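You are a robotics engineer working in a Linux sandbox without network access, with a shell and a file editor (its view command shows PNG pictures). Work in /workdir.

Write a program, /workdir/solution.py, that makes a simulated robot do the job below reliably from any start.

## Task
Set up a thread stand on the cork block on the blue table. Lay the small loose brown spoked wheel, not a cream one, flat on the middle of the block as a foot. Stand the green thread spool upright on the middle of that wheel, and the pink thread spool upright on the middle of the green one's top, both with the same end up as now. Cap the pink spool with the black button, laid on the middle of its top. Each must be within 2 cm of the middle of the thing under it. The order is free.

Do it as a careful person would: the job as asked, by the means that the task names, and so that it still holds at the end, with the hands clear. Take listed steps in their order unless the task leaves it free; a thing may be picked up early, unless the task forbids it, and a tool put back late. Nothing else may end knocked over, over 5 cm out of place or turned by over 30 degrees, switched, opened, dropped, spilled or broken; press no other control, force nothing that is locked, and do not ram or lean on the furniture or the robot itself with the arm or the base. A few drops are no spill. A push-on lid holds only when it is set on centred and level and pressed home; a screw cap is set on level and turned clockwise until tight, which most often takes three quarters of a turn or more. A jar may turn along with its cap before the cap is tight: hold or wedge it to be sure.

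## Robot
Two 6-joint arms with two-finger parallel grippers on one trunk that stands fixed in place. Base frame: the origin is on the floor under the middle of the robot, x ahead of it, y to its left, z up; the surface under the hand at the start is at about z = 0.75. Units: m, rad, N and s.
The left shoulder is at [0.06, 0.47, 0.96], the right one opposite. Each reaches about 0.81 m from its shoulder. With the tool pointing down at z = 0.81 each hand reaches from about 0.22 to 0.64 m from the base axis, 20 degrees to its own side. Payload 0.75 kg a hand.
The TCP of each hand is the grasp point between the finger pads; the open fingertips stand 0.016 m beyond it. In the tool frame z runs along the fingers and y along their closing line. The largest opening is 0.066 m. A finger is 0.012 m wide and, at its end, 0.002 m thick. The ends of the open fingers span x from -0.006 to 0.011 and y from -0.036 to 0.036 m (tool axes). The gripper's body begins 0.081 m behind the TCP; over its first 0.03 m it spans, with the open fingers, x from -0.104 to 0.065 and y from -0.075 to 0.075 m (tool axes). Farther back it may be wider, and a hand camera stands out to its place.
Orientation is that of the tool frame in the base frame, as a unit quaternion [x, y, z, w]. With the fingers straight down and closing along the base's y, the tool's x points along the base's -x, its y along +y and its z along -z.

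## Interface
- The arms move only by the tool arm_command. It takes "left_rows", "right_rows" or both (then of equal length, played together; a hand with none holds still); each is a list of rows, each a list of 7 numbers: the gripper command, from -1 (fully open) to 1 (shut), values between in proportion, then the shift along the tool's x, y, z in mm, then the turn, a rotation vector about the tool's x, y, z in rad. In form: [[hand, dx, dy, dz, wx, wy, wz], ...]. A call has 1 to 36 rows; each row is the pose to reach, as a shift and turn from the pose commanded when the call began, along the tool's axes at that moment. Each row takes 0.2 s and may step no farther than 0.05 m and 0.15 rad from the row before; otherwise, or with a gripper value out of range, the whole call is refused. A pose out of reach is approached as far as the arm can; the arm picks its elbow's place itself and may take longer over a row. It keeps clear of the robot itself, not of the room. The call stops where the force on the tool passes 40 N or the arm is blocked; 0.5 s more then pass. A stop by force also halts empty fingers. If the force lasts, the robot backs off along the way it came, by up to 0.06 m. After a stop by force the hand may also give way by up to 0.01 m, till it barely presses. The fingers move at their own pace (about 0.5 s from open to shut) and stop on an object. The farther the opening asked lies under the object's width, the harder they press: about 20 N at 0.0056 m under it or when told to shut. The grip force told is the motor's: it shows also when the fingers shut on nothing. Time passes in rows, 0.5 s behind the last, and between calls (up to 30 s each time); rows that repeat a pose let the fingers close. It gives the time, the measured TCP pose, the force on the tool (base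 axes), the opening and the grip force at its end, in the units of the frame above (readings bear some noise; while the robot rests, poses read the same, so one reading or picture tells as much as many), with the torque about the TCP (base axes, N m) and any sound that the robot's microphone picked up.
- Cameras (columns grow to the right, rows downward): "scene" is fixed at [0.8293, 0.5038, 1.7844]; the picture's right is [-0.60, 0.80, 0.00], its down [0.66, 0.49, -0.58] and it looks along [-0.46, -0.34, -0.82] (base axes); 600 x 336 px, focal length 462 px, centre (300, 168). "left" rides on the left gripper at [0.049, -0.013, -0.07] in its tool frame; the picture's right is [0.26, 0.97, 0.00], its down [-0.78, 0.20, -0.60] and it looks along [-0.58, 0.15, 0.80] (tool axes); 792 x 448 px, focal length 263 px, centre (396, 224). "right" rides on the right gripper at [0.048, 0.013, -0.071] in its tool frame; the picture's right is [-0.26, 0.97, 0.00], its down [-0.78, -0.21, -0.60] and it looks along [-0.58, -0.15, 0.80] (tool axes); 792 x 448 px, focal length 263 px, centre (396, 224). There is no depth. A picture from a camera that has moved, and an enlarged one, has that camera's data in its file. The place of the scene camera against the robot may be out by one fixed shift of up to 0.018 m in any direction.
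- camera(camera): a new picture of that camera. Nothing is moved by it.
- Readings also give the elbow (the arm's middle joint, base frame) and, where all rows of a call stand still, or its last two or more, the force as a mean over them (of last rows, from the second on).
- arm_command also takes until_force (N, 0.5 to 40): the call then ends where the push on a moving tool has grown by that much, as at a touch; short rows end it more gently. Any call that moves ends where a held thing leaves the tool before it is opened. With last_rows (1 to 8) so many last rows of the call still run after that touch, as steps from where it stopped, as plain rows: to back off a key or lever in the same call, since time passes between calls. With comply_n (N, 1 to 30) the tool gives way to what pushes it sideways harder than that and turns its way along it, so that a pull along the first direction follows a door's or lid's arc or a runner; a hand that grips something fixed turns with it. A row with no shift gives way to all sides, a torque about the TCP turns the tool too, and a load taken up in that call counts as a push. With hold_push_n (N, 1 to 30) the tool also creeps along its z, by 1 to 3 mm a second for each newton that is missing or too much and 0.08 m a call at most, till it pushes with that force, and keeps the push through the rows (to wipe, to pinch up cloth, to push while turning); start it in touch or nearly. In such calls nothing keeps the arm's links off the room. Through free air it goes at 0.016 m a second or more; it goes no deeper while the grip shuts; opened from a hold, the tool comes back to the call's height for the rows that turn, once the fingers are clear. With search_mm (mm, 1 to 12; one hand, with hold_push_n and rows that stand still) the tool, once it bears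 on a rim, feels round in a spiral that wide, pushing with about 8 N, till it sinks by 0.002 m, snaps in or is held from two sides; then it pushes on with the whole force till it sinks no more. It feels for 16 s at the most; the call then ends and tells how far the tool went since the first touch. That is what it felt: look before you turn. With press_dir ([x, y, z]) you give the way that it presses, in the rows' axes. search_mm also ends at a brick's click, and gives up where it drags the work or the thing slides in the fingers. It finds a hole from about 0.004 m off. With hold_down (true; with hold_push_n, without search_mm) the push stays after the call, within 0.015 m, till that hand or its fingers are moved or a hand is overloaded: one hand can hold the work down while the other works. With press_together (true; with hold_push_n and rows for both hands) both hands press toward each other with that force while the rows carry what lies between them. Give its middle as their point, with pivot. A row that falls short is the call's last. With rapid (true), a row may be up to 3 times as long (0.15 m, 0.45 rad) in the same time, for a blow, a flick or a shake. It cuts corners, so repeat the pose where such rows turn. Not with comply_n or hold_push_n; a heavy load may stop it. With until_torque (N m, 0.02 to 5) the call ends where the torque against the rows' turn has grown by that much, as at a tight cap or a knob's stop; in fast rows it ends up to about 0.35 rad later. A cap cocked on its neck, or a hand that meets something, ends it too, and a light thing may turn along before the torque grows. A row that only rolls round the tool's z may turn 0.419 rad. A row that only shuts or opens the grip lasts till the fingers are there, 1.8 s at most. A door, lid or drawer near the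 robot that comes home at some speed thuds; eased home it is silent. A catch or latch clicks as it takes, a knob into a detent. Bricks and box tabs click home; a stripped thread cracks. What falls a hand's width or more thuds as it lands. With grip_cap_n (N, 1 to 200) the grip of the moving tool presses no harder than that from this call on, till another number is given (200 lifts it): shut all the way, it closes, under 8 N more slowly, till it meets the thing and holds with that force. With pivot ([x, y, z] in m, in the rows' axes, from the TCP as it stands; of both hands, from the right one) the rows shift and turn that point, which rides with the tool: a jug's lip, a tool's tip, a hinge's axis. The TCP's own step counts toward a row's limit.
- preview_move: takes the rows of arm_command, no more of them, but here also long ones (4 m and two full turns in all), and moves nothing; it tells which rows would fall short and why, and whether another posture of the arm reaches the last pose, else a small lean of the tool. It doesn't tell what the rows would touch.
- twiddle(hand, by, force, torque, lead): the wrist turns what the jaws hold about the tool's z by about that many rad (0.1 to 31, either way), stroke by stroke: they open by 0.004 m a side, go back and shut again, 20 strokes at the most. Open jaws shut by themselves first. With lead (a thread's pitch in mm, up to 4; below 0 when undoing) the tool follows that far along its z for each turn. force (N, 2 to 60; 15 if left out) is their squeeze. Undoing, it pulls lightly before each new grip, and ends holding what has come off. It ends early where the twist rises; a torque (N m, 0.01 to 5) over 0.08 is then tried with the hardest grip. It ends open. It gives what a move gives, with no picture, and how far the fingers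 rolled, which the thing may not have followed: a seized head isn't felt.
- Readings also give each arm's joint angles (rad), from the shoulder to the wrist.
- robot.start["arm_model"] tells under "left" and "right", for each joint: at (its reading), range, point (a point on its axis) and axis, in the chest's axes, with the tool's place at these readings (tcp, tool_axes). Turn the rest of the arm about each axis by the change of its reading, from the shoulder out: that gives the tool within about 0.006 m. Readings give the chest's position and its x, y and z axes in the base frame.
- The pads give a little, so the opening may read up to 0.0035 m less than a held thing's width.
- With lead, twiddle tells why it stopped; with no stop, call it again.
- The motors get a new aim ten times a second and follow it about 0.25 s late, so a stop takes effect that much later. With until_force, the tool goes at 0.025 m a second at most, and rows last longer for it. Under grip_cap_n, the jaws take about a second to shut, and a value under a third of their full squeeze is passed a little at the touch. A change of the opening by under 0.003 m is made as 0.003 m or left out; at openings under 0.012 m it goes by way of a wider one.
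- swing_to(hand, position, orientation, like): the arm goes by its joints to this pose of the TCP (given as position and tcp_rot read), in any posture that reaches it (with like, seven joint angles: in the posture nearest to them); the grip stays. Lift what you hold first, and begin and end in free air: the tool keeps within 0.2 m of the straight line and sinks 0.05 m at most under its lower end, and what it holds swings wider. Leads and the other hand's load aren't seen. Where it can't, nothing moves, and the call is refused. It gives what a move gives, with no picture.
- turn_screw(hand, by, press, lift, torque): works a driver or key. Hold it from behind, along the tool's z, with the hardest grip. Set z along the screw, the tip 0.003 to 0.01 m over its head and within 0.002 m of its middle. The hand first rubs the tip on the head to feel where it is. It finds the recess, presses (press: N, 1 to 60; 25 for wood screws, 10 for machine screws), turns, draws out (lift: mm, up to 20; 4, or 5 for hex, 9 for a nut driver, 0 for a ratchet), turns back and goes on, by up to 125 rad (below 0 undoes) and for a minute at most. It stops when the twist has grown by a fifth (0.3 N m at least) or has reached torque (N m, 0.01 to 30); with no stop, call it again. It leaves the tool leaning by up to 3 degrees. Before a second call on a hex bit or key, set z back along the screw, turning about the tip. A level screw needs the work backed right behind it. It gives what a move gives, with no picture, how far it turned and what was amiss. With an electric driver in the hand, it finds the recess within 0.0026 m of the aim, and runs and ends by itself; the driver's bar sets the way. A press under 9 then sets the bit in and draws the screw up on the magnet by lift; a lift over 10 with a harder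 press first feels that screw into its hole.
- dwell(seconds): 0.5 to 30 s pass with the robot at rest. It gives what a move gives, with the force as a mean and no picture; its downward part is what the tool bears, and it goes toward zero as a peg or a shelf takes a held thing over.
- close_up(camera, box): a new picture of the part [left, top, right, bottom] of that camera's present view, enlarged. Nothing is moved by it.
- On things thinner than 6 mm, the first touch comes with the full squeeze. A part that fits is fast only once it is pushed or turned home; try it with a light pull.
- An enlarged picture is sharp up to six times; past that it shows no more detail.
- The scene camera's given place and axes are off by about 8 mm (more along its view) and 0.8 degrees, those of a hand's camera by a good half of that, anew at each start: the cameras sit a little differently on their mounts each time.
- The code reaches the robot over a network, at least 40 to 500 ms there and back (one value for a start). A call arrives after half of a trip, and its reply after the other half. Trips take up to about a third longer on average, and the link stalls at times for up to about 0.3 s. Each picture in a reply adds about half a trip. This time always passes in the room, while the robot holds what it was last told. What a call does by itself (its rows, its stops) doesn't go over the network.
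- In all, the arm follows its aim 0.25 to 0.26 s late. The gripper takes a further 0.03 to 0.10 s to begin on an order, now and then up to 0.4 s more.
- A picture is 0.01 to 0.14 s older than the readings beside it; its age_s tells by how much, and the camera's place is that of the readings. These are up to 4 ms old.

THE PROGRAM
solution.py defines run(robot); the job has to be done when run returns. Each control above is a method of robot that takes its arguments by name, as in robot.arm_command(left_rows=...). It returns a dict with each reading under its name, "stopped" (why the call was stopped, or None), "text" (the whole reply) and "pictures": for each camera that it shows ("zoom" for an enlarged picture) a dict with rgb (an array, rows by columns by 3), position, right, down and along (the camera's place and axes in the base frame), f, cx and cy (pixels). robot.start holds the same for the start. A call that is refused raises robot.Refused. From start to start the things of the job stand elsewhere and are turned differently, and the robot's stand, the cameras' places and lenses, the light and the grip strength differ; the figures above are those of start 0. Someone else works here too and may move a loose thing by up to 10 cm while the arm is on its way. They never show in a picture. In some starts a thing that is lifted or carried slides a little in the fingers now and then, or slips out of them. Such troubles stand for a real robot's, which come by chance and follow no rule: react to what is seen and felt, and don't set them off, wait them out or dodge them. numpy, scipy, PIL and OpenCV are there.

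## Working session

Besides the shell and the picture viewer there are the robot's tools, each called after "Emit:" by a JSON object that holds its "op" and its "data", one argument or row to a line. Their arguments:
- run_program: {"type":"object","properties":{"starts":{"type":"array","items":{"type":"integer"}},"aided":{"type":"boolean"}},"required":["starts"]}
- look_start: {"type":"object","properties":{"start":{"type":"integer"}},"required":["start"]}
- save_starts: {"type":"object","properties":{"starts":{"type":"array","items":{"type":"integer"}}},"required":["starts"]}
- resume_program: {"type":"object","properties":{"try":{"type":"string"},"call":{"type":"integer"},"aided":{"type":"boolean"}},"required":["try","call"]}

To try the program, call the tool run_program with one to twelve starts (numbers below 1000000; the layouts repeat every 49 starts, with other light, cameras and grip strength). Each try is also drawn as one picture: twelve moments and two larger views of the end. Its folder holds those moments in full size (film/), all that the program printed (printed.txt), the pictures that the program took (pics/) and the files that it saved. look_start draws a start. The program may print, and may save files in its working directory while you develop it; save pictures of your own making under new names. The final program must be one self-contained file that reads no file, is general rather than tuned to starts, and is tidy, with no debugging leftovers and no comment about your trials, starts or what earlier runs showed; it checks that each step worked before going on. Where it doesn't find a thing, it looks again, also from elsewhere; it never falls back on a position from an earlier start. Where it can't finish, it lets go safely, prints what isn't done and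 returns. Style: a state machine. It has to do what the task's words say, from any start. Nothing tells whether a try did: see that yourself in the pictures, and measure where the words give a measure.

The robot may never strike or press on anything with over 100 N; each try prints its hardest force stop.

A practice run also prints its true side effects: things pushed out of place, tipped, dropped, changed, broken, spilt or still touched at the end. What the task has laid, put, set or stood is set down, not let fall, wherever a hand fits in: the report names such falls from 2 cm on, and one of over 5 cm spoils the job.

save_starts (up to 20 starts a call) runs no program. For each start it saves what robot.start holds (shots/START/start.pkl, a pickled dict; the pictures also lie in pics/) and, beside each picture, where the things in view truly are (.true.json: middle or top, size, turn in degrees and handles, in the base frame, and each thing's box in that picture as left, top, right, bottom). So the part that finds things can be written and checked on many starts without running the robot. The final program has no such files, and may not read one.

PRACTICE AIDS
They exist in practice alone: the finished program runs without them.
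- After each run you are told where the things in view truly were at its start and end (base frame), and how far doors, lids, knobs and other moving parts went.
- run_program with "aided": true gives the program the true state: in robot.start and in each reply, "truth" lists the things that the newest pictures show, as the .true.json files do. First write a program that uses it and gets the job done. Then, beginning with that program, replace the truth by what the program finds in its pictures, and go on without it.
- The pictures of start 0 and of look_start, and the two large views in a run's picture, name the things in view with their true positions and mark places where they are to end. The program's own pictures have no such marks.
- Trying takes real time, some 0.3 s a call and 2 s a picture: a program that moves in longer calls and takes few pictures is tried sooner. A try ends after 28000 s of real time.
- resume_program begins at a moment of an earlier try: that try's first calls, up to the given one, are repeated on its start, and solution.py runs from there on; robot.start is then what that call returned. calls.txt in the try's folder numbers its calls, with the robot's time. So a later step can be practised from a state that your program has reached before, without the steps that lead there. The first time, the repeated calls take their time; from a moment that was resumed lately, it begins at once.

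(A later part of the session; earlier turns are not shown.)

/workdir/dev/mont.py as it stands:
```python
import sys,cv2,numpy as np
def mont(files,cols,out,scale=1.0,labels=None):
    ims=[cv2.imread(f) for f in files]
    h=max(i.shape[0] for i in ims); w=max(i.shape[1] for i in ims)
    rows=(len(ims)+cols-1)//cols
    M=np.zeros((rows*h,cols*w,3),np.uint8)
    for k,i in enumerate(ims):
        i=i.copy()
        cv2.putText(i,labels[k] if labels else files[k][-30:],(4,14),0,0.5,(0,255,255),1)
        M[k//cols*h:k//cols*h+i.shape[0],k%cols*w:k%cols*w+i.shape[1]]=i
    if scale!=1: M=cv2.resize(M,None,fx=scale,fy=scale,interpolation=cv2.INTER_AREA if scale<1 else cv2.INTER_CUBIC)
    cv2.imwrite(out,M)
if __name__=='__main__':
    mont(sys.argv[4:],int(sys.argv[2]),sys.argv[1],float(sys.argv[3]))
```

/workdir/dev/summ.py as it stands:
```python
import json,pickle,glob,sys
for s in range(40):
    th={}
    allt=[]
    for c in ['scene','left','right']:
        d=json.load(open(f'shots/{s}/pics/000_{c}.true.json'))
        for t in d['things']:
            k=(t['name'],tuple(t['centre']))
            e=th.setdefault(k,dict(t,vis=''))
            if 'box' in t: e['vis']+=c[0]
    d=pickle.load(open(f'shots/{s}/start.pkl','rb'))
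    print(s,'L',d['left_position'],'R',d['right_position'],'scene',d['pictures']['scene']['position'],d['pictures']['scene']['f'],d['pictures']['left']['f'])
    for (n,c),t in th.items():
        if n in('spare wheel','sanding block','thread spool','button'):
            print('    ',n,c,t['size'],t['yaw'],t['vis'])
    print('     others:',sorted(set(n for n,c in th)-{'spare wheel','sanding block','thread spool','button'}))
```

View /workdir/view/m0.png

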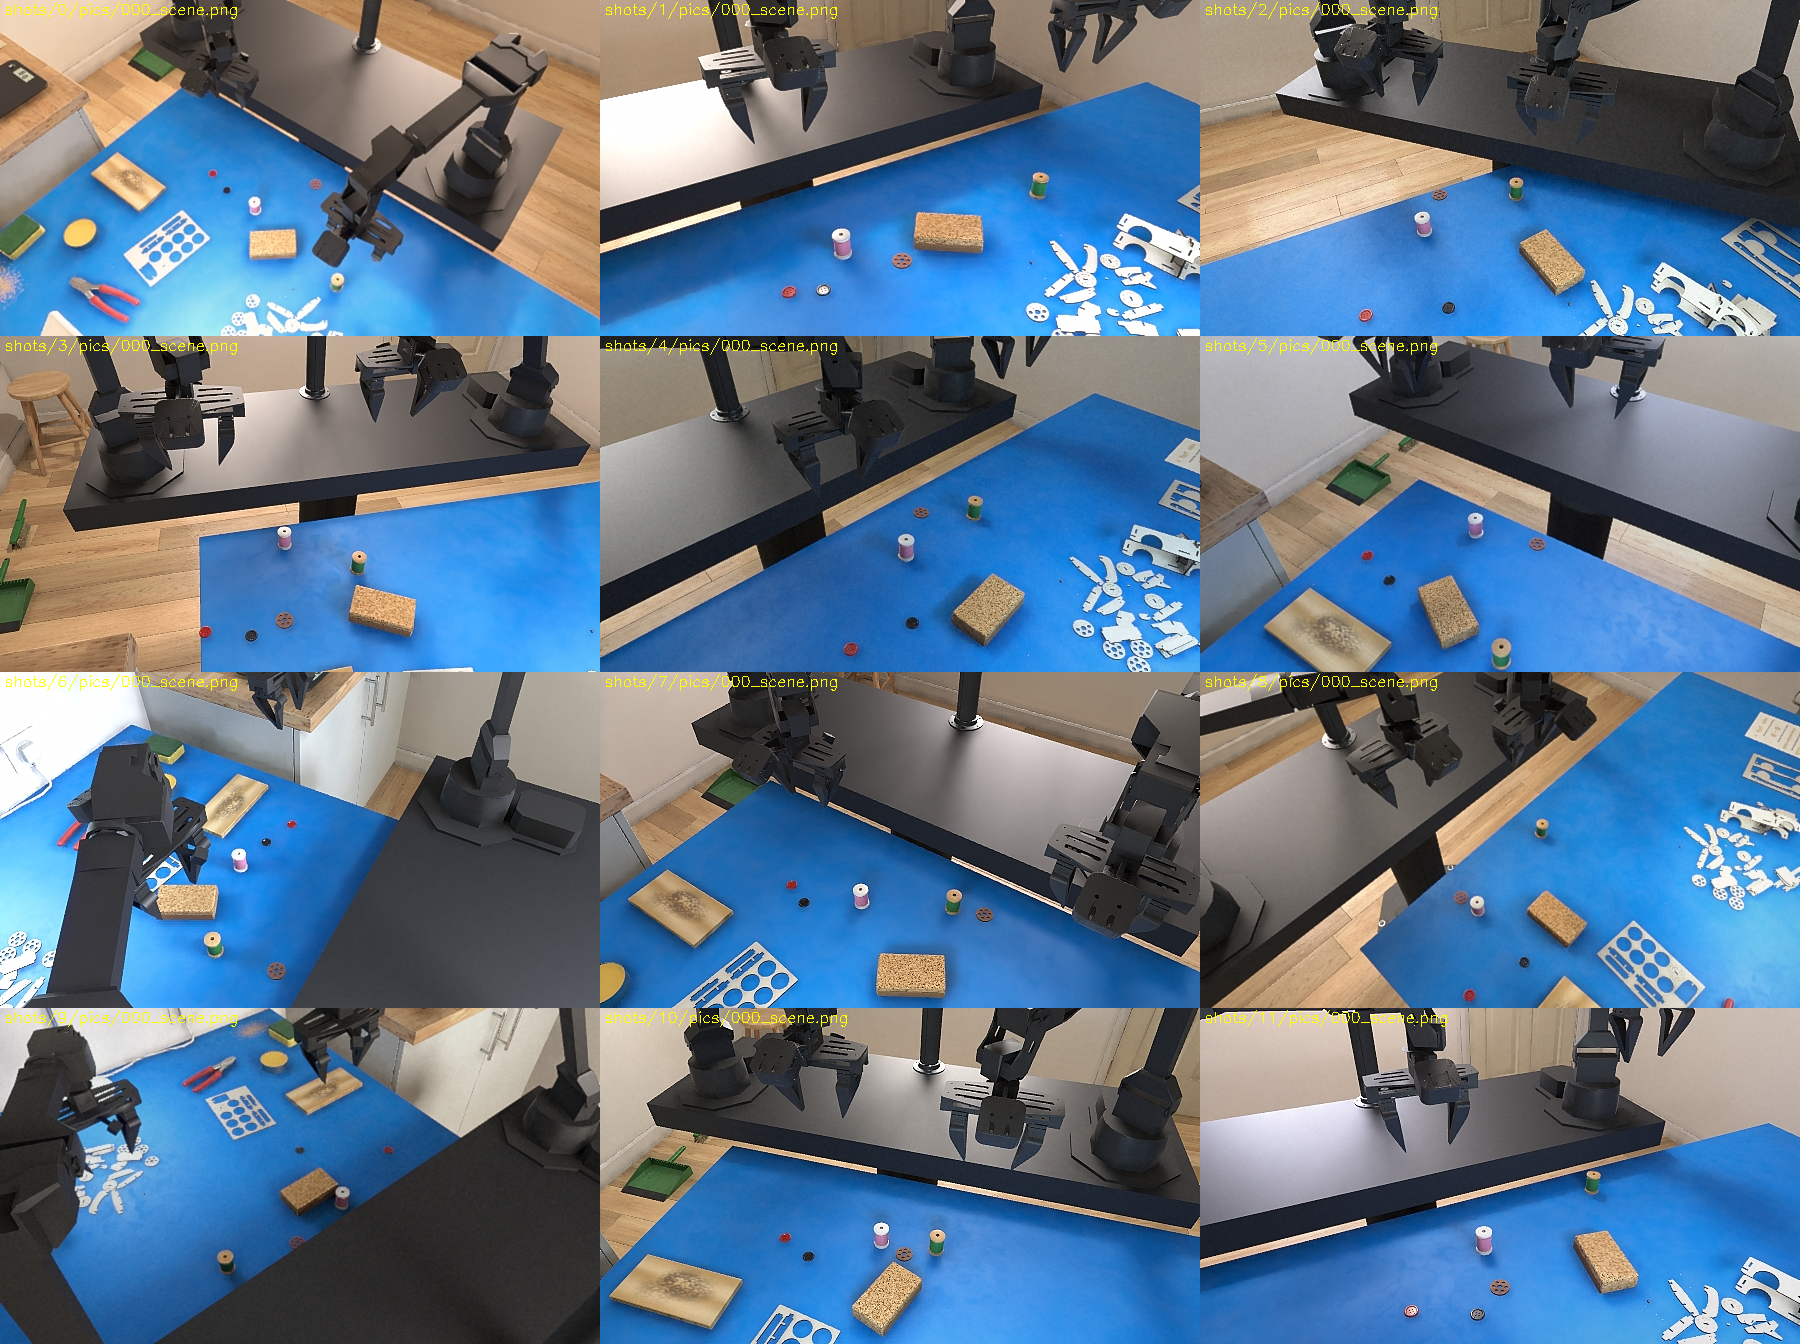

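```bash
cd /workdir; python3 dev/summ.py | tail -n +120 | grep -v others | sed -e 's/\[0.031, 0.031, 0.003\]//;s/\[0.11, 0.062, 0.03\]//;s/\[0.028, 0.028, 0.043\]//;s/\[0.022, 0.021, 0.004\]//' | tr -s ' ' | awk '/^[0-9]/{printf "\n%s:",$1; next}{printf "%s;",$0}' | sed -e 's/spare wheel/W/g;s/sanding block/B/g;s/thread spool/S/g;s/button/b/g;s/, 0.7[0-9]*)/)/g'; python3 dev/mont.py view/m1.png 4 0.8 $(for s in $(seq 12 27); do echo shots/$s/pics/000_scene.png; done);  python3 dev/mont.py view/m2.png 2 1 shots/1/pics/000_right.png shots/2/pics/000_right.png shots/10/pics/000_left.png shots/12/pics/000_left.png
```

```text
 W (0.334, -0.106) 140.0 slr; B (0.479, -0.079) -85.0 slr; S (0.334, 0.194) 18.0 sl; S (0.435, -0.179) 148.0 slr; b (0.419, -0.258) -58.0 slr; b (0.4, -0.306) -90.0 slr;
16: W (0.303, -0.226) -24.0 sl; B (0.489, -0.009) -137.0 slr; S (0.299, -0.081) -25.0 sl; S (0.461, -0.182) 150.0 sr; b (0.467, -0.265) -148.0 sr; b (0.45, -0.352) -90.0 slr;
17: W (0.227, 0.031) -8.0 s; B (0.493, -0.068) -95.0 slr; S (0.381, 0.099) -16.0 slr; S (0.489, -0.164) 93.0 slr; b (0.457, -0.212) -166.0 slr; b (0.431, -0.28) -90.0 slr;
18: W (0.38, -0.032) -180.0 slr; B (0.471, 0.12) 78.0 slr; S (0.332, 0.071) -85.0 slr; S (0.418, -0.001) -12.0 slr; b (0.424, -0.109) -148.0 slr; b (0.4, -0.164) -90.0 slr;
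19: W (0.289, 0.024) -104.0 sl; B (0.516, 0.0) -61.0 slr; S (0.44, 0.214) -8.0 slr; S (0.51, -0.185) -15.0 sr; b (0.47, -0.24) 150.0 slr; b (0.45, -0.285) -90.0 slr;
20: W (0.252, 0.017) -146.0 s; B (0.438, -0.049) -158.0 slr; S (0.407, 0.14) -68.0 slr; S (0.37, -0.154) -44.0 slr; b (0.42, -0.194) 105.0 slr; b (0.4, -0.318) -90.0 sr;
21: W (0.294, -0.116) -58.0 sl; B (0.441, -0.097) -177.0 slr; S (0.231, 0.034) 128.0 sl; S (0.327, -0.177) -160.0 slr; b (0.433, -0.306) 27.0 sr; b (0.4, -0.381) -90.0 slr;
22: W (0.298, 0.09) -30.0 slr; B (0.518, 0.191) 99.0 slr; S (0.291, 0.134) -79.0 sl; S (0.402, 0.035) -32.0 slr; b (0.471, 0.026) -16.0 slr; b (0.4, -0.102) -90.0 lr;
23: W (0.293, 0.178) 123.0 sl; B (0.539, -0.024) -80.0 slr; S (0.522, 0.205) 158.0 sl; S (0.328, -0.019) 35.0 slr; b (0.477, -0.061) -95.0 slr; b (0.45, -0.166) -90.0 slr;
24: W (0.254, 0.247) -38.0 s; B (0.488, 0.146) 174.0 slr; S (0.302, 0.19) 119.0 sl; S (0.361, 0.004) -124.0 slr; b (0.42, -0.031) 163.0 slr; b (0.4, -0.096) -90.0 slr;
25: W (0.298, -0.053) -33.0 sl; B (0.501, 0.001) 78.0 slr; S (0.497, 0.132) -8.0 slr; S (0.306, -0.185) 143.0 s; b (0.472, -0.176) 134.0 slr; b (0.45, -0.315) -90.0 slr;
26: W (0.367, -0.037) 17.0 slr; B (0.449, -0.17) 167.0 slr; S (0.453, -0.001) -20.0 slr; S (0.308, -0.066) 150.0 slr; b (0.392, -0.278) -130.0 slr; b (0.261, -0.305) -135.0 r;
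27: W (0.235, 0.032) 12.0 sr; B (0.499, 0.201) -152.0 slr; S (0.244, 0.368) 159.0 sl; S (0.271, 0.13) 72.0 sr; b (0.417, 0.032) 7.0 slr; b (0.4, -0.098) -90.0 l;
28: W (0.253, -0.173) -120.0 sl; B (0.411, -0.178) -68.0 slr; S (0.374, 0.013) 99.0 sl; S (0.301, -0.217) 104.0 sl; b (0.43, -0.252) -90.0 slr; b (0.4, -0.342) -90.0 slr;
29: W (0.275, 0.067) 105.0 s; B (0.507, 0.158) 82.0 sl; S (0.452, 0.263) -117.0 slr; S (0.373, 0.014) -121.0 sr; b (0.42, 0.002) -116.0 sr; b (0.4, -0.081) -90.0 sr;
30: W (0.312, -0.097) 78.0 slr; B (0.46, 0.095) 145.0 slr; S (0.273, 0.085) 145.0 sl; S (0.433, -0.052) 178.0 slr; b (0.515, 0.014) -75.0 s; b (0.597, -0.102) -45.0 sr;
31: W (0.246, -0.206) -172.0 s; B (0.45, -0.13) 125.0 slr; S (0.269, 0.078) -41.0 sl; S (0.455, -0.32) 108.0 slr; b (0.43, -0.284) -90.0 slr; b (0.4, -0.374) -90.0 slr;
32: W (0.269, 0.045) 46.0 s; B (0.496, 0.108) 39.0 slr; S (0.321, 0.077) -106.0 slr; S (0.3, -0.031) -72.0 sr; b (0.444, -0.041) -164.0 slr; b (0.4, -0.176) -90.0 slr;
33: W (0.378, -0.122) -91.0 slr; B (0.419, 0.082) -59.0 slr; S (0.287, 0.028) -48.0 sl; S (0.452, -0.091) 129.0 slr; b (0.425, -0.182) 126.0 slr; b (0.391, -0.23) -90.0 slr;
34: W (0.231, -0.269) -152.0 s; B (0.411, -0.188) 62.0 slr; S (0.438, -0.029) -138.0 slr; S (0.287, -0.209) -102.0 sl; b (0.429, -0.301) -76.0 slr; b (0.4, -0.378) -90.0 slr;
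35: W (0.294, 0.031) 91.0 s; B (0.471, 0.231) 117.0 slr; S (0.485, 0.346) 71.0 sl; S (0.465, -0.031) 33.0 slr; b (0.48, 0.003) -90.0 slr; b (0.45, -0.087) -90.0 sr;
36: W (0.262, 0.196) 28.0 s; B (0.428, 0.208) -125.0 slr; S (0.353, 0.062) -160.0 slr; S (0.25, 0.013) 140.0 s; b (0.416, -0.076) 170.0 slr; b (0.4, -0.168) -90.0 sr;
37: W (0.399, -0.115) 163.0 slr; B (0.494, -0.032) 90.0 slr; S (0.428, 0.144) 147.0 slr; S (0.342, -0.1) -118.0 slr; b (0.435, -0.226) 141.0 slr; b (0.4, -0.319) -90.0 sr;
38: W (0.244, 0.036) -150.0 s; B (0.451, 0.044) -8.0 slr; S (0.327, 0.131) 100.0 sl; S (0.316, -0.128) -49.0 sl; b (0.421, -0.248) 138.0 slr; b (0.4, -0.316) -90.0 slr;
39: W (0.293, 0.061) -7.0 sr; B (0.442, 0.088) -116.0 slr; S (0.286, 0.179) 65.0 slr; S (0.235, -0.025) 140.0 sr; b (0.392, -0.14) -90.0 slr; b (0.362, -0.23) -90.0 sr;
```

View /workdir/view/m1.png

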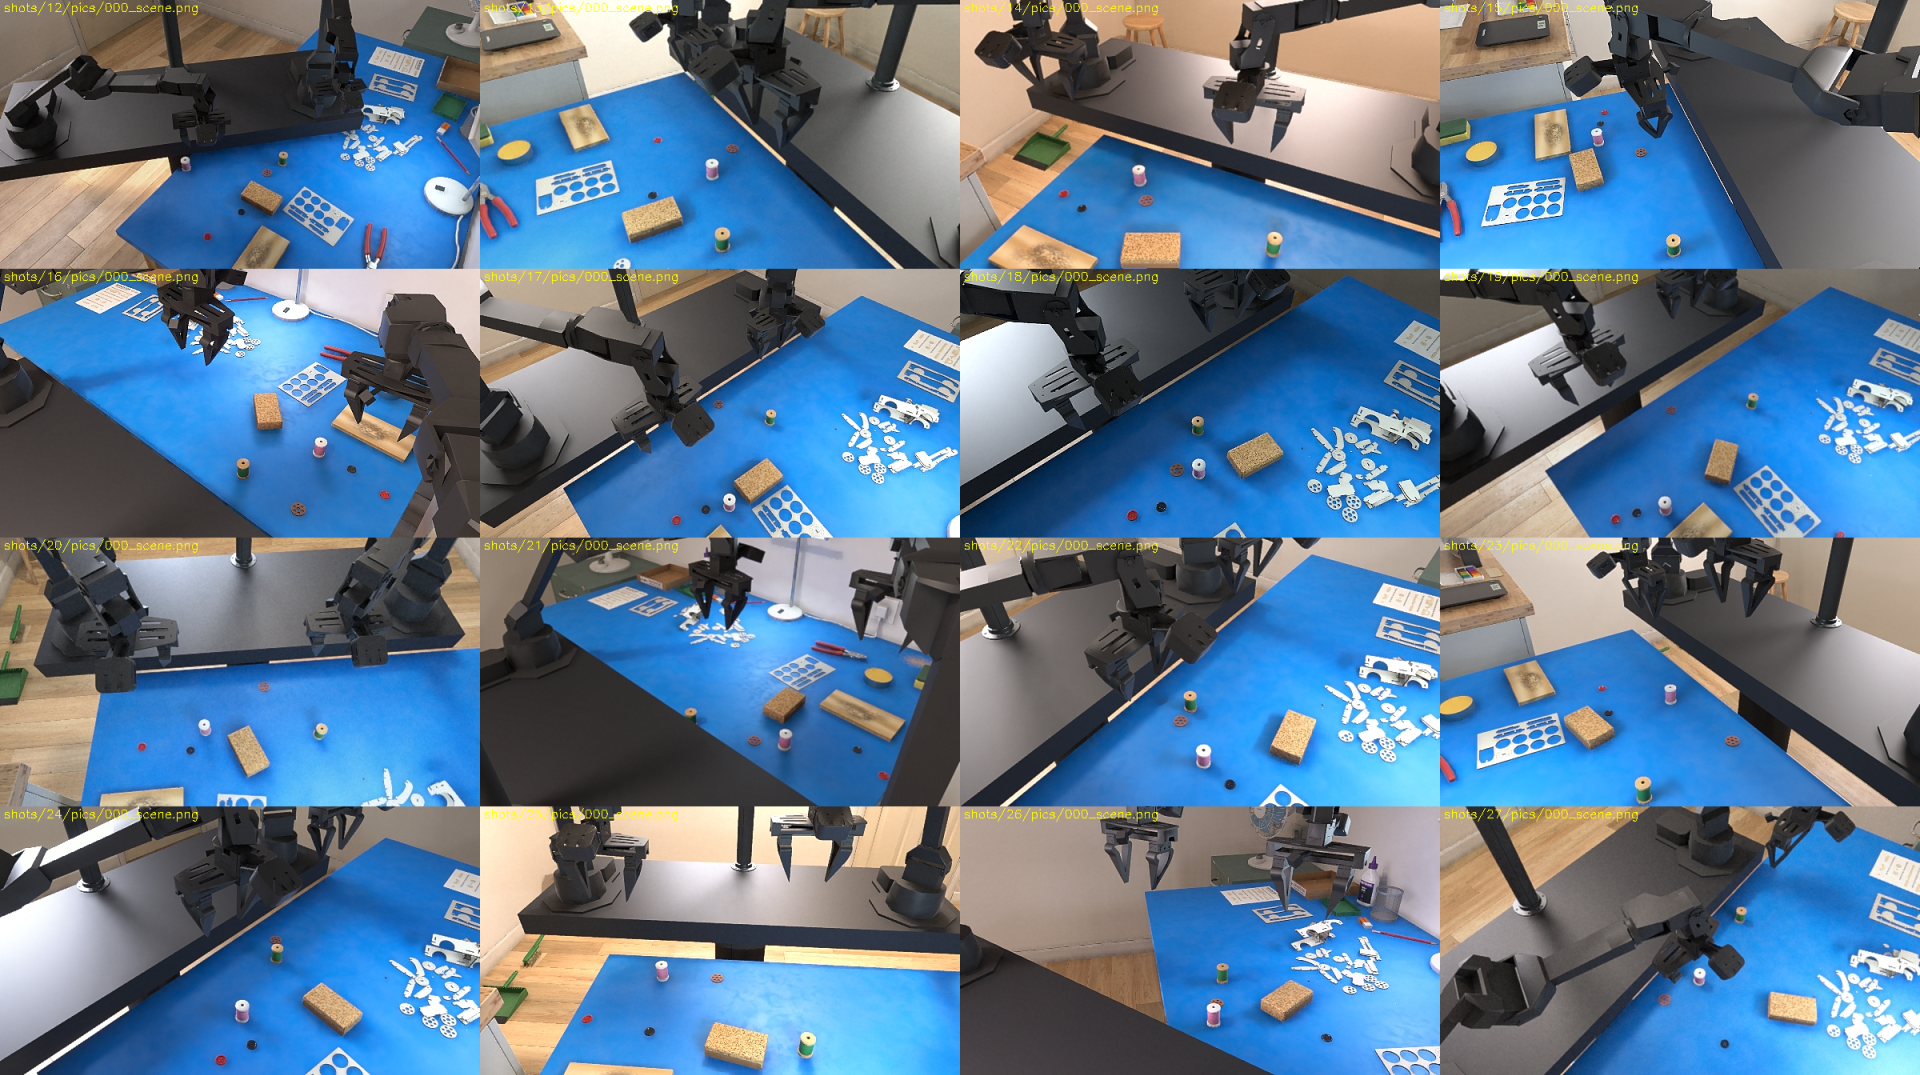

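View /workdir/view/m2.png

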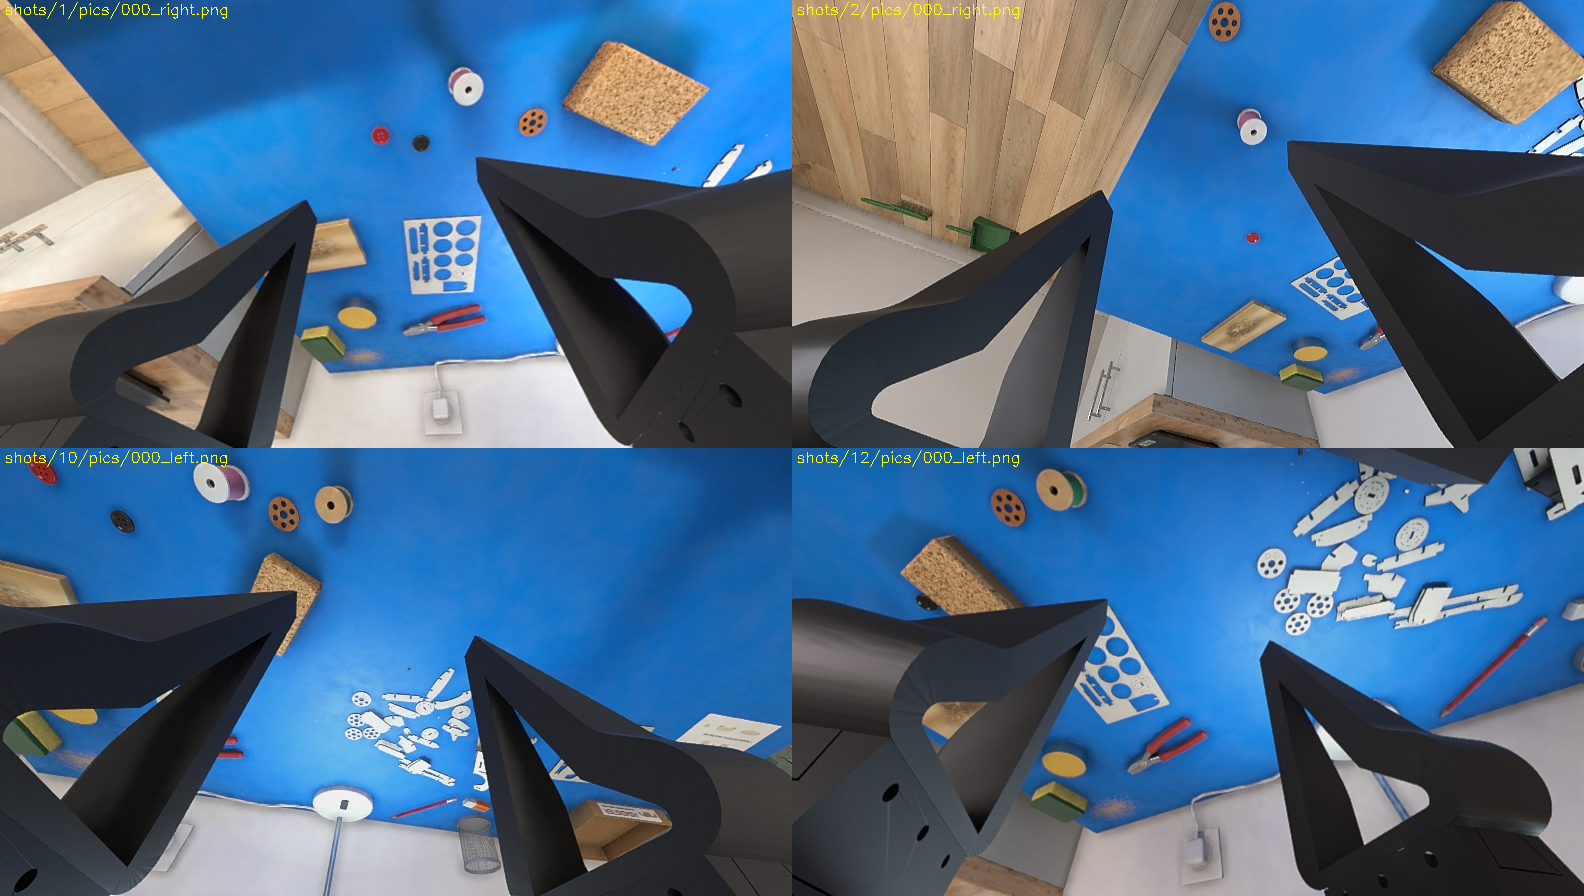

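```bash
cd /workdir; cat > dev/pnp0.py <<'E'
import json,pickle,numpy as np
from scipy.optimize import least_squares
from scipy.spatial.transform import Rotation as Rot
np.set_printoptions(precision=1,suppress=True,linewidth=150)
for c in ['scene','left','right']:
  for s in range(40):
    d=pickle.load(open(f'shots/{s}/start.pkl','rb'))
    p=d['pictures'][c]
    T=json.load(open(f'shots/{s}/pics/000_{c}.true.json'))['things']
    H,W=p['rgb'].shape[:2]
    P=[];U=[]
    for t in T:
        if 'box' in t and t['name'] in('spare wheel','button','thread spool','hub disc','spoked wheel'):
            b=t['box']
            if b[0]<=0 or b[1]<=0 or b[2]>=W or b[3]>=H: continue
            P.append(t['centre']);U.append([(b[0]+b[2])/2,(b[1]+b[3])/2])
    if len(P)<4: continue
    P=np.array(P);U=np.array(U)
    R0=np.array([p['right'],p['down'],p['along']]).T
    def res(x):
        R=Rot.from_rotvec(x[:3]).as_matrix()@R0
        q=(P-p['position']-x[3:])@R
        uv=q[:,:2]/q[:,2:]*p['f']+[p['cx'],p['cy']]
        return np.r_[(uv-U).ravel(),x[3:]/0.01,x[:3]/0.1]
    r=least_squares(res,np.zeros(6),loss='soft_l1')
    if c=='scene' and s>8: continue
    print(c,s,len(P),'rot deg',np.degrees(r.x[:3]),'pos mm',r.x[3:]*1000,'res',np.abs(res(r.x)[:-6]).max().round(1),'res0',np.abs(res(np.zeros(6))[:-6]).max().round(1))
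E
python3 dev/pnp0.py
```

```text
scene 0 6 rot deg [0.6 0.2 0.2] pos mm [0.  2.9 0. ] res 0.4 res0 5.2
scene 1 7 rot deg [-0.8 -0.5 -0.2] pos mm [ 9.3 -5.6 10.3] res 0.4 res0 10.0
scene 2 5 rot deg [ 0.3  0.6 -0.3] pos mm [-3.5  0.3  6.5] res 0.8 res0 8.6
scene 3 5 rot deg [-0.4 -0.1  0.3] pos mm [-4.  -0.2 -2.2] res 0.4 res0 4.3
scene 4 7 rot deg [-0.3  0.1  0.6] pos mm [ 8.7  1.6 -3.6] res 0.6 res0 5.9
scene 5 5 rot deg [-0.3  0.6 -0.1] pos mm [0.4 5.7 4.3] res 0.5 res0 5.4
scene 6 7 rot deg [-0.6 -0.6  1. ] pos mm [  6.2 -18.4  -6.6] res 1.6 res0 15.4
scene 7 5 rot deg [-0.1 -0.3  0.2] pos mm [0.4 2.  0.4] res 0.4 res0 2.5
scene 8 5 rot deg [-0.1 -0.8  0.2] pos mm [ 3.6 -6.5  6.8] res 0.5 res0 8.7
left 2 4 rot deg [-0.9  1.4 -0.9] pos mm [-4.9  2.6  7.8] res 1.4 res0 14.1
left 4 4 rot deg [ 3.2 -4.6 -3.6] pos mm [-6.   1.2 -5.2] res 0.6 res0 19.9
left 5 4 rot deg [ 1.4 -0.1  2.2] pos mm [  5.2  -3.4 -12.5] res 0.6 res0 23.8
left 6 6 rot deg [1.1 0.  0.2] pos mm [ 1.5  9.5 -6.7] res 2.0 res0 30.3
left 8 4 rot deg [-0.1  0.8  0.4] pos mm [-1.9  3.  -0.4] res 0.8 res0 5.1
left 10 9 rot deg [-1.5 -0.3  0.9] pos mm [-3.3  6.2 -0.5] res 1.1 res0 9.2
left 11 4 rot deg [ 0.6 -1.9  1. ] pos mm [ 2.7  1.3 -8.2] res 0.5 res0 17.9
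left 12 7 rot deg [-0.6  0.2 -0.7] pos mm [-5.7  1.7  6.2] res 0.7 res0 12.1
left 13 5 rot deg [ 0.8 -1.3  1. ] pos mm [-1.6 -2.5 -7.4] res 0.7 res0 8.8
left 14 5 rot deg [ 3.5 -2.8  2.6] pos mm [ 8.7 -7.8 -3.4] res 0.9 res0 22.9
left 15 9 rot deg [-3.   3.1  0.2] pos mm [3.3 9.6 2.1] res 3.7 res0 33.0
left 17 6 rot deg [-1.  -0.8 -0.3] pos mm [-1.6  2.5 -5.1] res 9.4 res0 10.7
left 18 8 rot deg [-0.2 -3.2 -2.2] pos mm [-7.3 -0.3 -3.5] res 0.6 res0 11.7
left 19 4 rot deg [-1.   2.4  5. ] pos mm [-2.7  3.9  5.7] res 0.3 res0 15.4
left 20 6 rot deg [-2.  -0.8  0.5] pos mm [-7.1  2.  -8.5] res 0.9 res0 12.2
left 22 5 rot deg [ 0.3  1.3 -2.4] pos mm [-4.7 11.5 -1.2] res 0.8 res0 23.0
left 23 5 rot deg [-3.7  0.  -0.7] pos mm [-7.8  4.4  0.6] res 3.9 res0 31.9
left 24 5 rot deg [-1.8 -4.2 -2.9] pos mm [ 0.2 -6.3 -4. ] res 0.4 res0 36.1
left 26 4 rot deg [0.  0.6 0.9] pos mm [-0.4  5.1 -6.9] res 0.8 res0 13.6
left 27 4 rot deg [-5.1  0.2  1.1] pos mm [ 0.5 -3.2 -3.2] res 1.2 res0 46.8
left 28 6 rot deg [-0.4 -1.   0.8] pos mm [-5.  -0.5 -4.6] res 2.5 res0 4.2
left 30 4 rot deg [-1.7 -0.1  0.7] pos mm [-0.2  0.6 -3.8] res 0.4 res0 8.1
left 31 4 rot deg [1.8 0.  4.8] pos mm [10.  -3.8 -7.5] res 1.0 res0 52.6
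left 32 5 rot deg [-0.8 -0.2  1.3] pos mm [-4.7 -1.   5.1] res 0.4 res0 11.8
left 33 7 rot deg [-1.1  0.8 -0.7] pos mm [ 0.5  8.3 -1.3] res 0.7 res0 8.5
left 34 5 rot deg [-2.5  2.4 -0.4] pos mm [  0.5   8.8 -10.1] res 4.6 res0 20.0
left 35 5 rot deg [-0.9 -1.9 -2. ] pos mm [-2.5  3.  -1.9] res 0.5 res0 16.9
left 36 5 rot deg [-1.1  0.8  1.7] pos mm [-2.3  6.5  1.5] res 0.4 res0 7.2
left 37 6 rot deg [-3.9  0.6  3.7] pos mm [-8.2 -1.6  1.4] res 0.9 res0 32.0
left 38 6 rot deg [-1.3 -0.3 -0.2] pos mm [-3.  -6.8  2.9] res 4.0 res0 26.6
left 39 5 rot deg [-2.3  0.3 -1.2] pos mm [-0.1  3.   8. ] res 0.4 res0 33.5
right 0 4 rot deg [ 1.2 -1.8  8. ] pos mm [ 0.4 -3.1 -6.2] res 0.4 res0 51.1
right 1 4 rot deg [-1.4 -1.4  0.6] pos mm [-6.8  0.   0.2] res 0.7 res0 6.7
right 3 4 rot deg [-1.5  0.4  1.6] pos mm [-2.2 -2.3 -2.4] res 5.0 res0 13.7
right 4 4 rot deg [-0.8 -0.5 -2.7] pos mm [-1.6  4.5  5. ] res 0.9 res0 10.8
right 5 4 rot deg [ 2.  -2.3 -5.7] pos mm [-11.4   0.8  -5.8] res 1.8 res0 29.8
right 8 5 rot deg [-1.3 -4.2 -0.5] pos mm [ 1.   4.7 -9.6] res 0.4 res0 27.2
right 10 5 rot deg [1.  1.  0.3] pos mm [-1.4 -1.7 -4.9] res 0.9 res0 10.7
right 11 4 rot deg [ 0.9 -1.  -0.7] pos mm [-7.1 -2.7  2.5] res 0.2 res0 1.9
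right 13 4 rot deg [-1.1 -2.1 -0.3] pos mm [-4.8  2.1 -3.3] res 0.6 res0 9.3
right 15 5 rot deg [ 1.7 -2.2 -0.1] pos mm [-5.5 -2.8  2.2] res 1.1 res0 19.6
right 17 4 rot deg [-2.9 -1.   1.8] pos mm [-2.9  1.6  1.4] res 1.3 res0 11.8
right 18 5 rot deg [ 0.5 -2.4  1.5] pos mm [ 6.3 -4.5 -4. ] res 8.0 res0 22.0
right 22 4 rot deg [ 0.8 -0.2  3.1] pos mm [-6.6  1.4  2.4] res 0.6 res0 15.3
right 23 4 rot deg [-0.8  2.5 -0.9] pos mm [ 3.1 -1.7  4.9] res 1.6 res0 9.7
right 24 4 rot deg [-0.2  1.5 -5. ] pos mm [-5.9 -3.4 -0.7] res 0.6 res0 37.1
right 26 7 rot deg [0.  0.9 1.2] pos mm [ 1.4 -1.2 -2.3] res 1.2 res0 8.9
right 27 4 rot deg [-0.4  0.1 -2.2] pos mm [-1.1 -4.5 -6.5] res 1.0 res0 17.2
right 29 4 rot deg [-1.3 -1.4  3.1] pos mm [-7.1  1.5  0.2] res 0.7 res0 17.2
right 30 4 rot deg [ 0.1 -3.1  3. ] pos mm [-9.8  0.3 -2.2] res 0.6 res0 26.9
right 33 5 rot deg [ 1.5  1.7 -0.9] pos mm [ 5.3 -1.4 -4.9] res 6.4 res0 7.4
right 37 6 rot deg [-2.1 -1.9 -2.7] pos mm [ -3.2   5.7 -14.5] res 0.5 res0 39.5
```

```bash
cd /workdir; cat > solution.py <<'E'
import numpy as np, pickle, time
from scipy.spatial.transform import Rotation as Rot

def run(robot):
    log=[('start',{},robot.start)]
    st={'r':robot.start}
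    def call(name,**kw):
        t=time.time()
        try:
            r=getattr(robot,name)(**kw)
        except robot.Refused as e:
            print('refused',name,e); return None
        log.append((name,kw,r))
        print(name,'real %.1f'%(time.time()-t),'keys',[k for k in r if k not in robot.start],'pics',list(r.get('pictures',{})))
        if 'left_position' in r: st['r']=r
        return r
    r=call('arm_command',left_rows=[[-1,0,0,10*i,0,0,0] for i in range(1,4)])
    print(r['text']); print(r['truth'] if 'truth' in r else None)
    r=call('camera',camera='left'); print(r['text'])
    r=call('close_up',camera='scene',box=[200,150,380,300]); print(r['text']); print({k:(v if k!='rgb' else v.shape) for k,v in r['pictures']['zoom'].items()})
    r=call('close_up',camera='left',box=[300,50,500,220]); print(r['text']); print({k:(v if k!='rgb' else v.shape) for k,v in r['pictures']['zoom'].items()})
    r=call('dwell',seconds=0.5); print(r['text'])
    r=call('preview_move',left_rows=[[-1,230,-300,180,0,0,0]]); print(r)
    r=call('preview_move',left_rows=[[-1,200,-300,180,0,0,0]]); print(r)
    r=call('preview_move',left_rows=[[-1,0,-600,180,0,0,0]]); print(r)
    r=call('swing_to',hand='left',position=[0.35,0.25,0.92],orientation=[0,1,0,0]); print(r['text'])
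    for g in (-0.5,0,0.5,1):
        r=call('arm_command',left_rows=[[g,0,0,0,0,0,0]]*2); print(r['clock'],r['left_opening'],r['left_finger_force'],r['left_position'])
    pickle.dump(log,open('log.pkl','wb'))
E
```

```text
(no output)
```

Emit:
{"op": "run_program", "data": {
  "starts": [0],
  "aided": true
}}

```text
start 0: the program ran to its end; ended at 10 s after 13 calls; force stops 0; side effects: none; picture: runs/004_start0/film.png
truly, at the start (base frame, m): spare wheel middle [0.261, 0.147, 0.751], turned -171.0 degrees; sanding block middle [0.471, 0.17, 0.765], turned -50.0 degrees; thread spool middle [0.461, 0.349, 0.771], turned -74.0 degrees; thread spool middle [0.418, 0.07, 0.771], turned 6.0 degrees; button middle [0.417, -0.029, 0.752], turned -81.0 degrees; front bumper middle [0.543, 0.327, 0.751], turned -12.0 degrees; rear bumper middle [0.567, 0.36, 0.751], turned -49.0 degrees; side panel middle [0.635, 0.44, 0.807], turned 18.0 degrees; hub disc middle [0.586, 0.383, 0.751], turned -25.0 degrees; hub disc middle [0.594, 0.322, 0.751], turned -132.0 degrees; dashboard middle [0.616, 0.391, 0.751], turned -109.0 degrees; axle bar middle [0.583, 0.28, 0.751], turned -80.0 degrees; windscreen frame middle [0.635, 0.469, 0.789], turned 108.0 degrees; nose panel middle [0.612, 0.29, 0.751], turned -101.0 degrees; console rib middle [0.64, 0.39, 0.751], turned -99.0 degrees; button middle [0.4, -0.096, 0.752], turned -90.0 degrees
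truly, at the end (base frame, m): sanding block middle [0.471, 0.17, 0.765], turned -50.0 degrees; thread spool middle [0.461, 0.349, 0.771], turned -74.0 degrees; thread spool middle [0.418, 0.07, 0.771], turned 6.0 degrees; button middle [0.417, -0.029, 0.752], turned -81.0 degrees; front bumper middle [0.543, 0.327, 0.751], turned -12.0 degrees; axle bar middle [0.583, 0.28, 0.751], turned -80.0 degrees; rear bumper middle [0.567, 0.36, 0.751], turned -49.0 degrees; button middle [0.4, -0.096, 0.752], turned -90.0 degrees; hub disc middle [0.594, 0.322, 0.751], turned -132.0 degrees; spoked wheel middle [0.604, 0.218, 0.751], turned 6.0 degrees; nose panel middle [0.612, 0.29, 0.751], turned -101.0 degrees; hub disc middle [0.586, 0.383, 0.751], turned -25.0 degrees; wood chip middle [0.608, 0.351, 0.751], turned -130.0 degrees; seat side middle [0.642, 0.274, 0.751], turned -68.0 degrees; floor plate middle [0.647, 0.251, 0.754], turned -123.0 degrees; dashboard middle [0.616, 0.391, 0.751], turned -109.0 degrees
[0.03, 0.03, 0.003], 'yaw': -25.0, 'tilt': 0, 'foot_top_z': [0.75, 0.753]}, {'name': 'hub disc', 'centre': [0.594, 0.322, 0.751], 'size': [0.03, 0.03, 0.003], 'yaw': -132.0, 'tilt': 0, 'foot_top_z': [0.75, 0.753]}, {'name': 'wood chip', 'centre': [0.608, 0.351, 0.751], 'size': [0.004, 0.002, 0.003], 'yaw': -130.0, 'tilt': 0, 'foot_top_z': [0.75, 0.753]}, {'name': 'axle bar', 'centre': [0.583, 0.28, 0.751], 'size': [0.065, 0.013, 0.003], 'yaw': -80.0, 'tilt': 0, 'foot_top_z': [0.75, 0.753]}, {'name': 'dashboard', 'centre': [0.616, 0.391, 0.751], 'size': [0.043, 0.019, 0.003], 'yaw': -109.0, 'tilt': 0, 'foot_top_z': [0.75, 0.753]}, {'name': 'windscreen frame', 'centre': [0.635, 0.469, 0.789], 'size': [0.072, 0.039, 0.003], 'yaw': 108.0, 'tilt': 77, 'foot_top_z':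 [0.75, 0.828]}, {'name': 'nose panel', 'centre': [0.612, 0.29, 0.751], 'size': [0.058, 0.016, 0.003], 'yaw': -101.0, 'tilt': 0, 'foot_top_z': [0.75, 0.753]}, {'name': 'console rib', 'centre': [0.64, 0.39, 0.751], 'size': [0.052, 0.029, 0.003], 'yaw': -99.0, 'tilt': 0, 'foot_top_z': [0.75, 0.753]}], 'pictures': {}}
swing_to real 2.4 keys [] pics []
clock: 4.8
left_position: [0.3498, 0.2525, 0.9083]
left_tcp_rot: [0.002, 1.0, 0.011, -0.013]
left_wrist_force: [12.9, -8.4, -0.6]
left_ft_torque: [0.23, 0.2, -0.06]
left_opening: 0.0661
left_finger_force: 0.0
left_joint angles: [0.644, 0.15, 0.0, 1.906, -0.002, 1.121, 0.639]
left_elbow: [0.143, 0.4079, 1.2481]
right_position: [0.3509, -0.0469, 1.0328]
right_tcp_rot: [-0.001, 1.0, -0.006, -0.004]
right_wrist_force: [0.3, 0.9, 0.0]
right_ft_torque: [-0.14, 0.06, 0.03]
right_opening: 0.0661
right_finger_force: 0.0
right_joint angles: [0.969, 0.621, 0.0, 0.737, 0.002, 1.798, 0.965]
right_elbow: [0.1869, -0.286, 1.1692]
chest position: [-0.0001, 0.0, 0.9599]
chest axes: [[1.0, 0.0, 0.0], [0.0, 1.0, 0.0], [0.0, 0.0, 1.0]]
arm_command real 2.2 keys ['left_mean force', 'right_mean force', "left joints allow a turn about the tool's z of"] pics []
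6.0 0.0499 0.0 [0.3491, 0.2521, 0.9081]
arm_command real 1.5 keys ['left_mean force', 'right_mean force', "left joints allow a turn about the tool's z of"] pics []
7.3 0.0331 0.1 [0.349, 0.2522, 0.9082]
arm_command real 1.4 keys ['left_mean force', 'right_mean force', "left joints allow a turn about the tool's z of"] pics []
8.5 0.0171 0.0 [0.3489, 0.2522, 0.9083]
arm_command real 1.2 keys ['left_mean force', 'right_mean force', "left joints allow a turn about the tool's z of"] pics []
9.8 0.0 15.8 [0.3487, 0.2522, 0.9083]
```

```bash
cd /workdir; ls -R runs/004_start0 | head -50; cat runs/004_start0/calls.txt | cut -c1-200; cut -c1-900 runs/004_start0/printed.txt | grep -v "^right_\|^chest" | head -90
```

```text
runs/004_start0:
calls.txt
film
film.png
log.pkl
pics
printed.txt
solution.py

runs/004_start0/film:
00_0s.png
01_0s.png
02_0s.png
03_6s.png
04_6s.png
05_6s.png
06_6s.png
07_6s.png
08_6s.png
09_10s.png
10_10s.png
11_10s.png

runs/004_start0/pics:
000_left.json
000_left.png
000_right.json
000_right.png
000_scene.json
000_scene.png
002_left.json
002_left.png
003_zoom.json
003_zoom.png
004_zoom.json
004_zoom.png
1 1.3 s arm_command
2 1.4 s camera
3 1.6 s close_up
4 1.9 s close_up
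5 3.1 s dwell
6 3.2 s preview_move
7 3.4 s preview_move
8 3.5 s preview_move
9 4.8 s swing_to
10 6.0 s arm_command
11 7.3 s arm_command
12 8.5 s arm_command
13 9.8 s arm_command
arm_command real 1.2 keys ["left joints allow a turn about the tool's z of"] pics []
clock: 1.3
left_position: [0.4514, 0.3748, 0.9523]
left_tcp_rot: [0.002, 1.0, 0.0, 0.001]
left_wrist_force: [1.2, -0.1, 5.7]
left_ft_torque: [0.01, 0.3, 0.01]
left_opening: 0.0661
left_finger_force: 0.0
left_joint angles: [0.239, 0.195, 0.0, 1.682, 0.0, 1.262, 0.236]
left_elbow: [0.1731, 0.442, 1.2429]
left joints allow a turn about the tool's z of: [3.142, -2.793]
[{'name': 'spare wheel', 'centre': [0.261, 0.147, 0.751], 'size': [0.031, 0.031, 0.003], 'yaw': -171.0, 'tilt': 0, 'foot_top_z': [0.75, 0.753]}, {'name': 'sanding block', 'centre': [0.471, 0.17, 0.765], 'size': [0.11, 0.062, 0.03], 'yaw': -50.0, 'tilt': 0, 'foot_top_z': [0.75, 0.78]}, {'name': 'thread spool', 'centre': [0.461, 0.349, 0.771], 'size': [0.028, 0.028, 0.043], 'yaw': -74.0, 'tilt': 0, 'foot_top_z': [0.75, 0.793]}, {'name': 'thread spool', 'centre': [0.418, 0.07, 0.771], 'size': [0.028, 0.028, 0.043], 'yaw': 6.0, 'tilt': 0, 'foot_top_z': [0.75, 0.793]}, {'name': 'button', 'centre': [0.417, -0.029, 0.752], 'size': [0.022, 0.021, 0.004], 'yaw': -81.0, 'tilt': 0, 'foot_top_z': [0.75, 0.754]}, {'name': 'front bumper', 'centre': [0.543, 0.327, 0.751], 'size': [0.071, 0.016, 0.003], 'yaw': -12.0, 'tilt': 0, 'foot_top_z': [0.75, 0.753]}, {'name': 'rear bumper', 'centre': [0.567, 0.36
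camera real 0.7 keys ['taken'] pics ['left']
taken
close_up real 0.6 keys ['2.24 times; it has an f, cx and cy of its own'] pics ['zoom']
2.24 times; it has an f, cx and cy of its own
{'position': array([0.8293, 0.5038, 1.7844]), 'right': array([-0.5951,  0.8037,  0.    ]), 'down': array([ 0.6565,  0.4861, -0.5768]), 'along': array([-0.4636, -0.3432, -0.8169]), 'f': 1033.9, 'cx': 322.4, 'cy': 40.3, 'age_s': 0.034, 'rgb': (336, 600, 3)}
close_up real 0.7 keys ['2.64 times; it has an f, cx and cy of its own'] pics ['zoom']
2.64 times; it has an f, cx and cy of its own
{'position': array([0.4028, 0.3619, 1.0226]), 'right': array([-0.252 ,  0.9677, -0.0013]), 'down': array([0.7749, 0.2026, 0.5987]), 'along': array([ 0.5797,  0.1498, -0.8009]), 'f': 693.2, 'cx': 385.5, 'cy': 458.5, 'age_s': 0.034, 'rgb': (448, 792, 3)}
dwell real 1.2 keys ['left_mean force', 'right_mean force'] pics []
clock: 3.1
left_position: [0.4514, 0.375, 0.9516]
left_tcp_rot: [0.002, 1.0, 0.0, 0.001]
left_wrist_force: [1.4, -0.4, 5.0]
left_mean force: [1.28, 0.32, 5.64]
left_ft_torque: [0.01, 0.28, -0.01]
left_opening: 0.0661
left_finger_force: 0.0
left_joint angles: [0.239, 0.195, 0.0, 1.684, 0.0, 1.26, 0.236]
left_elbow: [0.1731, 0.442, 1.2429]
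preview_move real 0.2 keys ['every row is in reach'] pics []
{'stopped': None, 'text': 'every row is in reach', 'every row is in reach': '', 'truth': [{'name': 'spare wheel', 'centre': [0.261, 0.147, 0.751], 'size': [0.031, 0.031, 0.003], 'yaw': -171.0, 'tilt': 0, 'foot_top_z': [0.75, 0.753]}, {'name': 'sanding block', 'centre': [0.471, 0.17, 0.765], 'size': [0.11, 0.062, 0.03], 'yaw': -50.0, 'tilt': 0, 'foot_top_z': [0.75, 0.78]}, {'name': 'thread spool', 'centre': [0.461, 0.349, 0.771], 'size': [0.028, 0.028, 0.043], 'yaw': -74.0, 'tilt': 0, 'foot_top_z': [0.75, 0.793]}, {'name': 'thread spool', 'centre': [0.418, 0.07, 0.771], 'size': [0.028, 0.028, 0.043], 'yaw': 6.0, 'tilt': 0, 'foot_top_z': [0.75, 0.793]}, {'name': 'button', 'centre': [0.417, -0.029, 0.752], 'size': [0.022, 0.021, 0.004], 'yaw': -81.0, 'tilt': 0, 'foot_top_z': [0.75, 0.754]}, {'name': 'front bumper', 'centre': [0.543, 0.327, 0.751], 'size': [0.071, 0.016, 0.003], 'yaw': -12.0
preview_move real 0.4 keys ['every row is in reach'] pics []
{'stopped': None, 'text': 'every row is in reach', 'every row is in reach': '', 'truth': [{'name': 'spare wheel', 'centre': [0.261, 0.147, 0.751], 'size': [0.031, 0.031, 0.003], 'yaw': -171.0, 'tilt': 0, 'foot_top_z': [0.75, 0.753]}, {'name': 'sanding block', 'centre': [0.471, 0.17, 0.765], 'size': [0.11, 0.062, 0.03], 'yaw': -50.0, 'tilt': 0, 'foot_top_z': [0.75, 0.78]}, {'name': 'thread spool', 'centre': [0.461, 0.349, 0.771], 'size': [0.028, 0.028, 0.043], 'yaw': -74.0, 'tilt': 0, 'foot_top_z': [0.75, 0.793]}, {'name': 'thread spool', 'centre': [0.418, 0.07, 0.771], 'size': [0.028, 0.028, 0.043], 'yaw': 6.0, 'tilt': 0, 'foot_top_z': [0.75, 0.793]}, {'name': 'button', 'centre': [0.417, -0.029, 0.752], 'size': [0.022, 0.021, 0.004], 'yaw': -81.0, 'tilt': 0, 'foot_top_z':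 [0.75, 0.754]}, {'name': 'front bumper', 'centre': [0.543, 0.327, 0.751], 'size': [0.071, 0.016, 0.003], 'yaw': -12.0
preview_move real 0.4 keys ['left hand would fall short'] pics []
{'stopped': None, 'text': 'left hand would fall short: row 1 (row 1: joint 2 at its end (1 is at the shoulder); short by 0.249 m and 0.0 rad; no clear posture reaches the last pose from here)', 'left hand would fall short': 'row 1 (row 1: joint 2 at its end (1 is at the shoulder); short by 0.249 m and 0.0 rad; no clear posture reaches the last pose from here)', 'truth': [{'name': 'spare wheel', 'centre': [0.261, 0.147, 0.751], 'size': [0.031, 0.031, 0.003], 'yaw': -171.0, 'tilt': 0, 'foot_top_z': [0.75, 0.753]}, {'name': 'sanding block', 'centre': [0.471, 0.17, 0.765], 'size': [0.11, 0.062, 0.03], 'yaw': -50.0, 'tilt': 0, 'foot_top_z': [0.75, 0.78]}, {'name': 'thread spool', 'centre': [0.461, 0.349, 0.771], 'size': [0.028, 0.028, 0.043], 'yaw': -74.0, 'tilt': 0, 'foot_top_z': [0.75, 0.793]}, {'name': 'thread spool', 'centre': [0.418, 0.07, 0.771], 'size': [0.028, 0.028, 0.043], 'yaw': 6.
swing_to real 2.4 keys [] pics []
clock: 4.8
left_position: [0.3498, 0.2525, 0.9083]
left_tcp_rot: [0.002, 1.0, 0.011, -0.013]
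left_wrist_force: [12.9, -8.4, -0.6]
left_ft_torque: [0.23, 0.2, -0.06]
left_opening: 0.0661
left_finger_force: 0.0
left_joint angles: [0.644, 0.15, 0.0, 1.906, -0.002, 1.121, 0.639]
left_elbow: [0.143, 0.4079, 1.2481]
arm_command real 2.2 keys ['left_mean force', 'right_mean force', "left joints allow a turn about the tool's z of"] pics []
6.0 0.0499 0.0 [0.3491, 0.2521, 0.9081]
arm_command real 1.5 keys ['left_mean force', 'right_mean force', "left joints allow a turn about the tool's z of"] pics []
7.3 0.0331 0.1 [0.349, 0.2522, 0.9082]
arm_command real 1.4 keys ['left_mean force', 'right_mean force', "left joints allow a turn about the tool's z of"] pics []
8.5 0.0171 0.0 [0.3489, 0.2522, 0.9083]
arm_command real 1.2 keys ['left_mean force', 'right_mean force', "left joints allow a turn about the tool's z of"] pics []
9.8 0.0 15.8 [0.3487, 0.2522, 0.9083]
```

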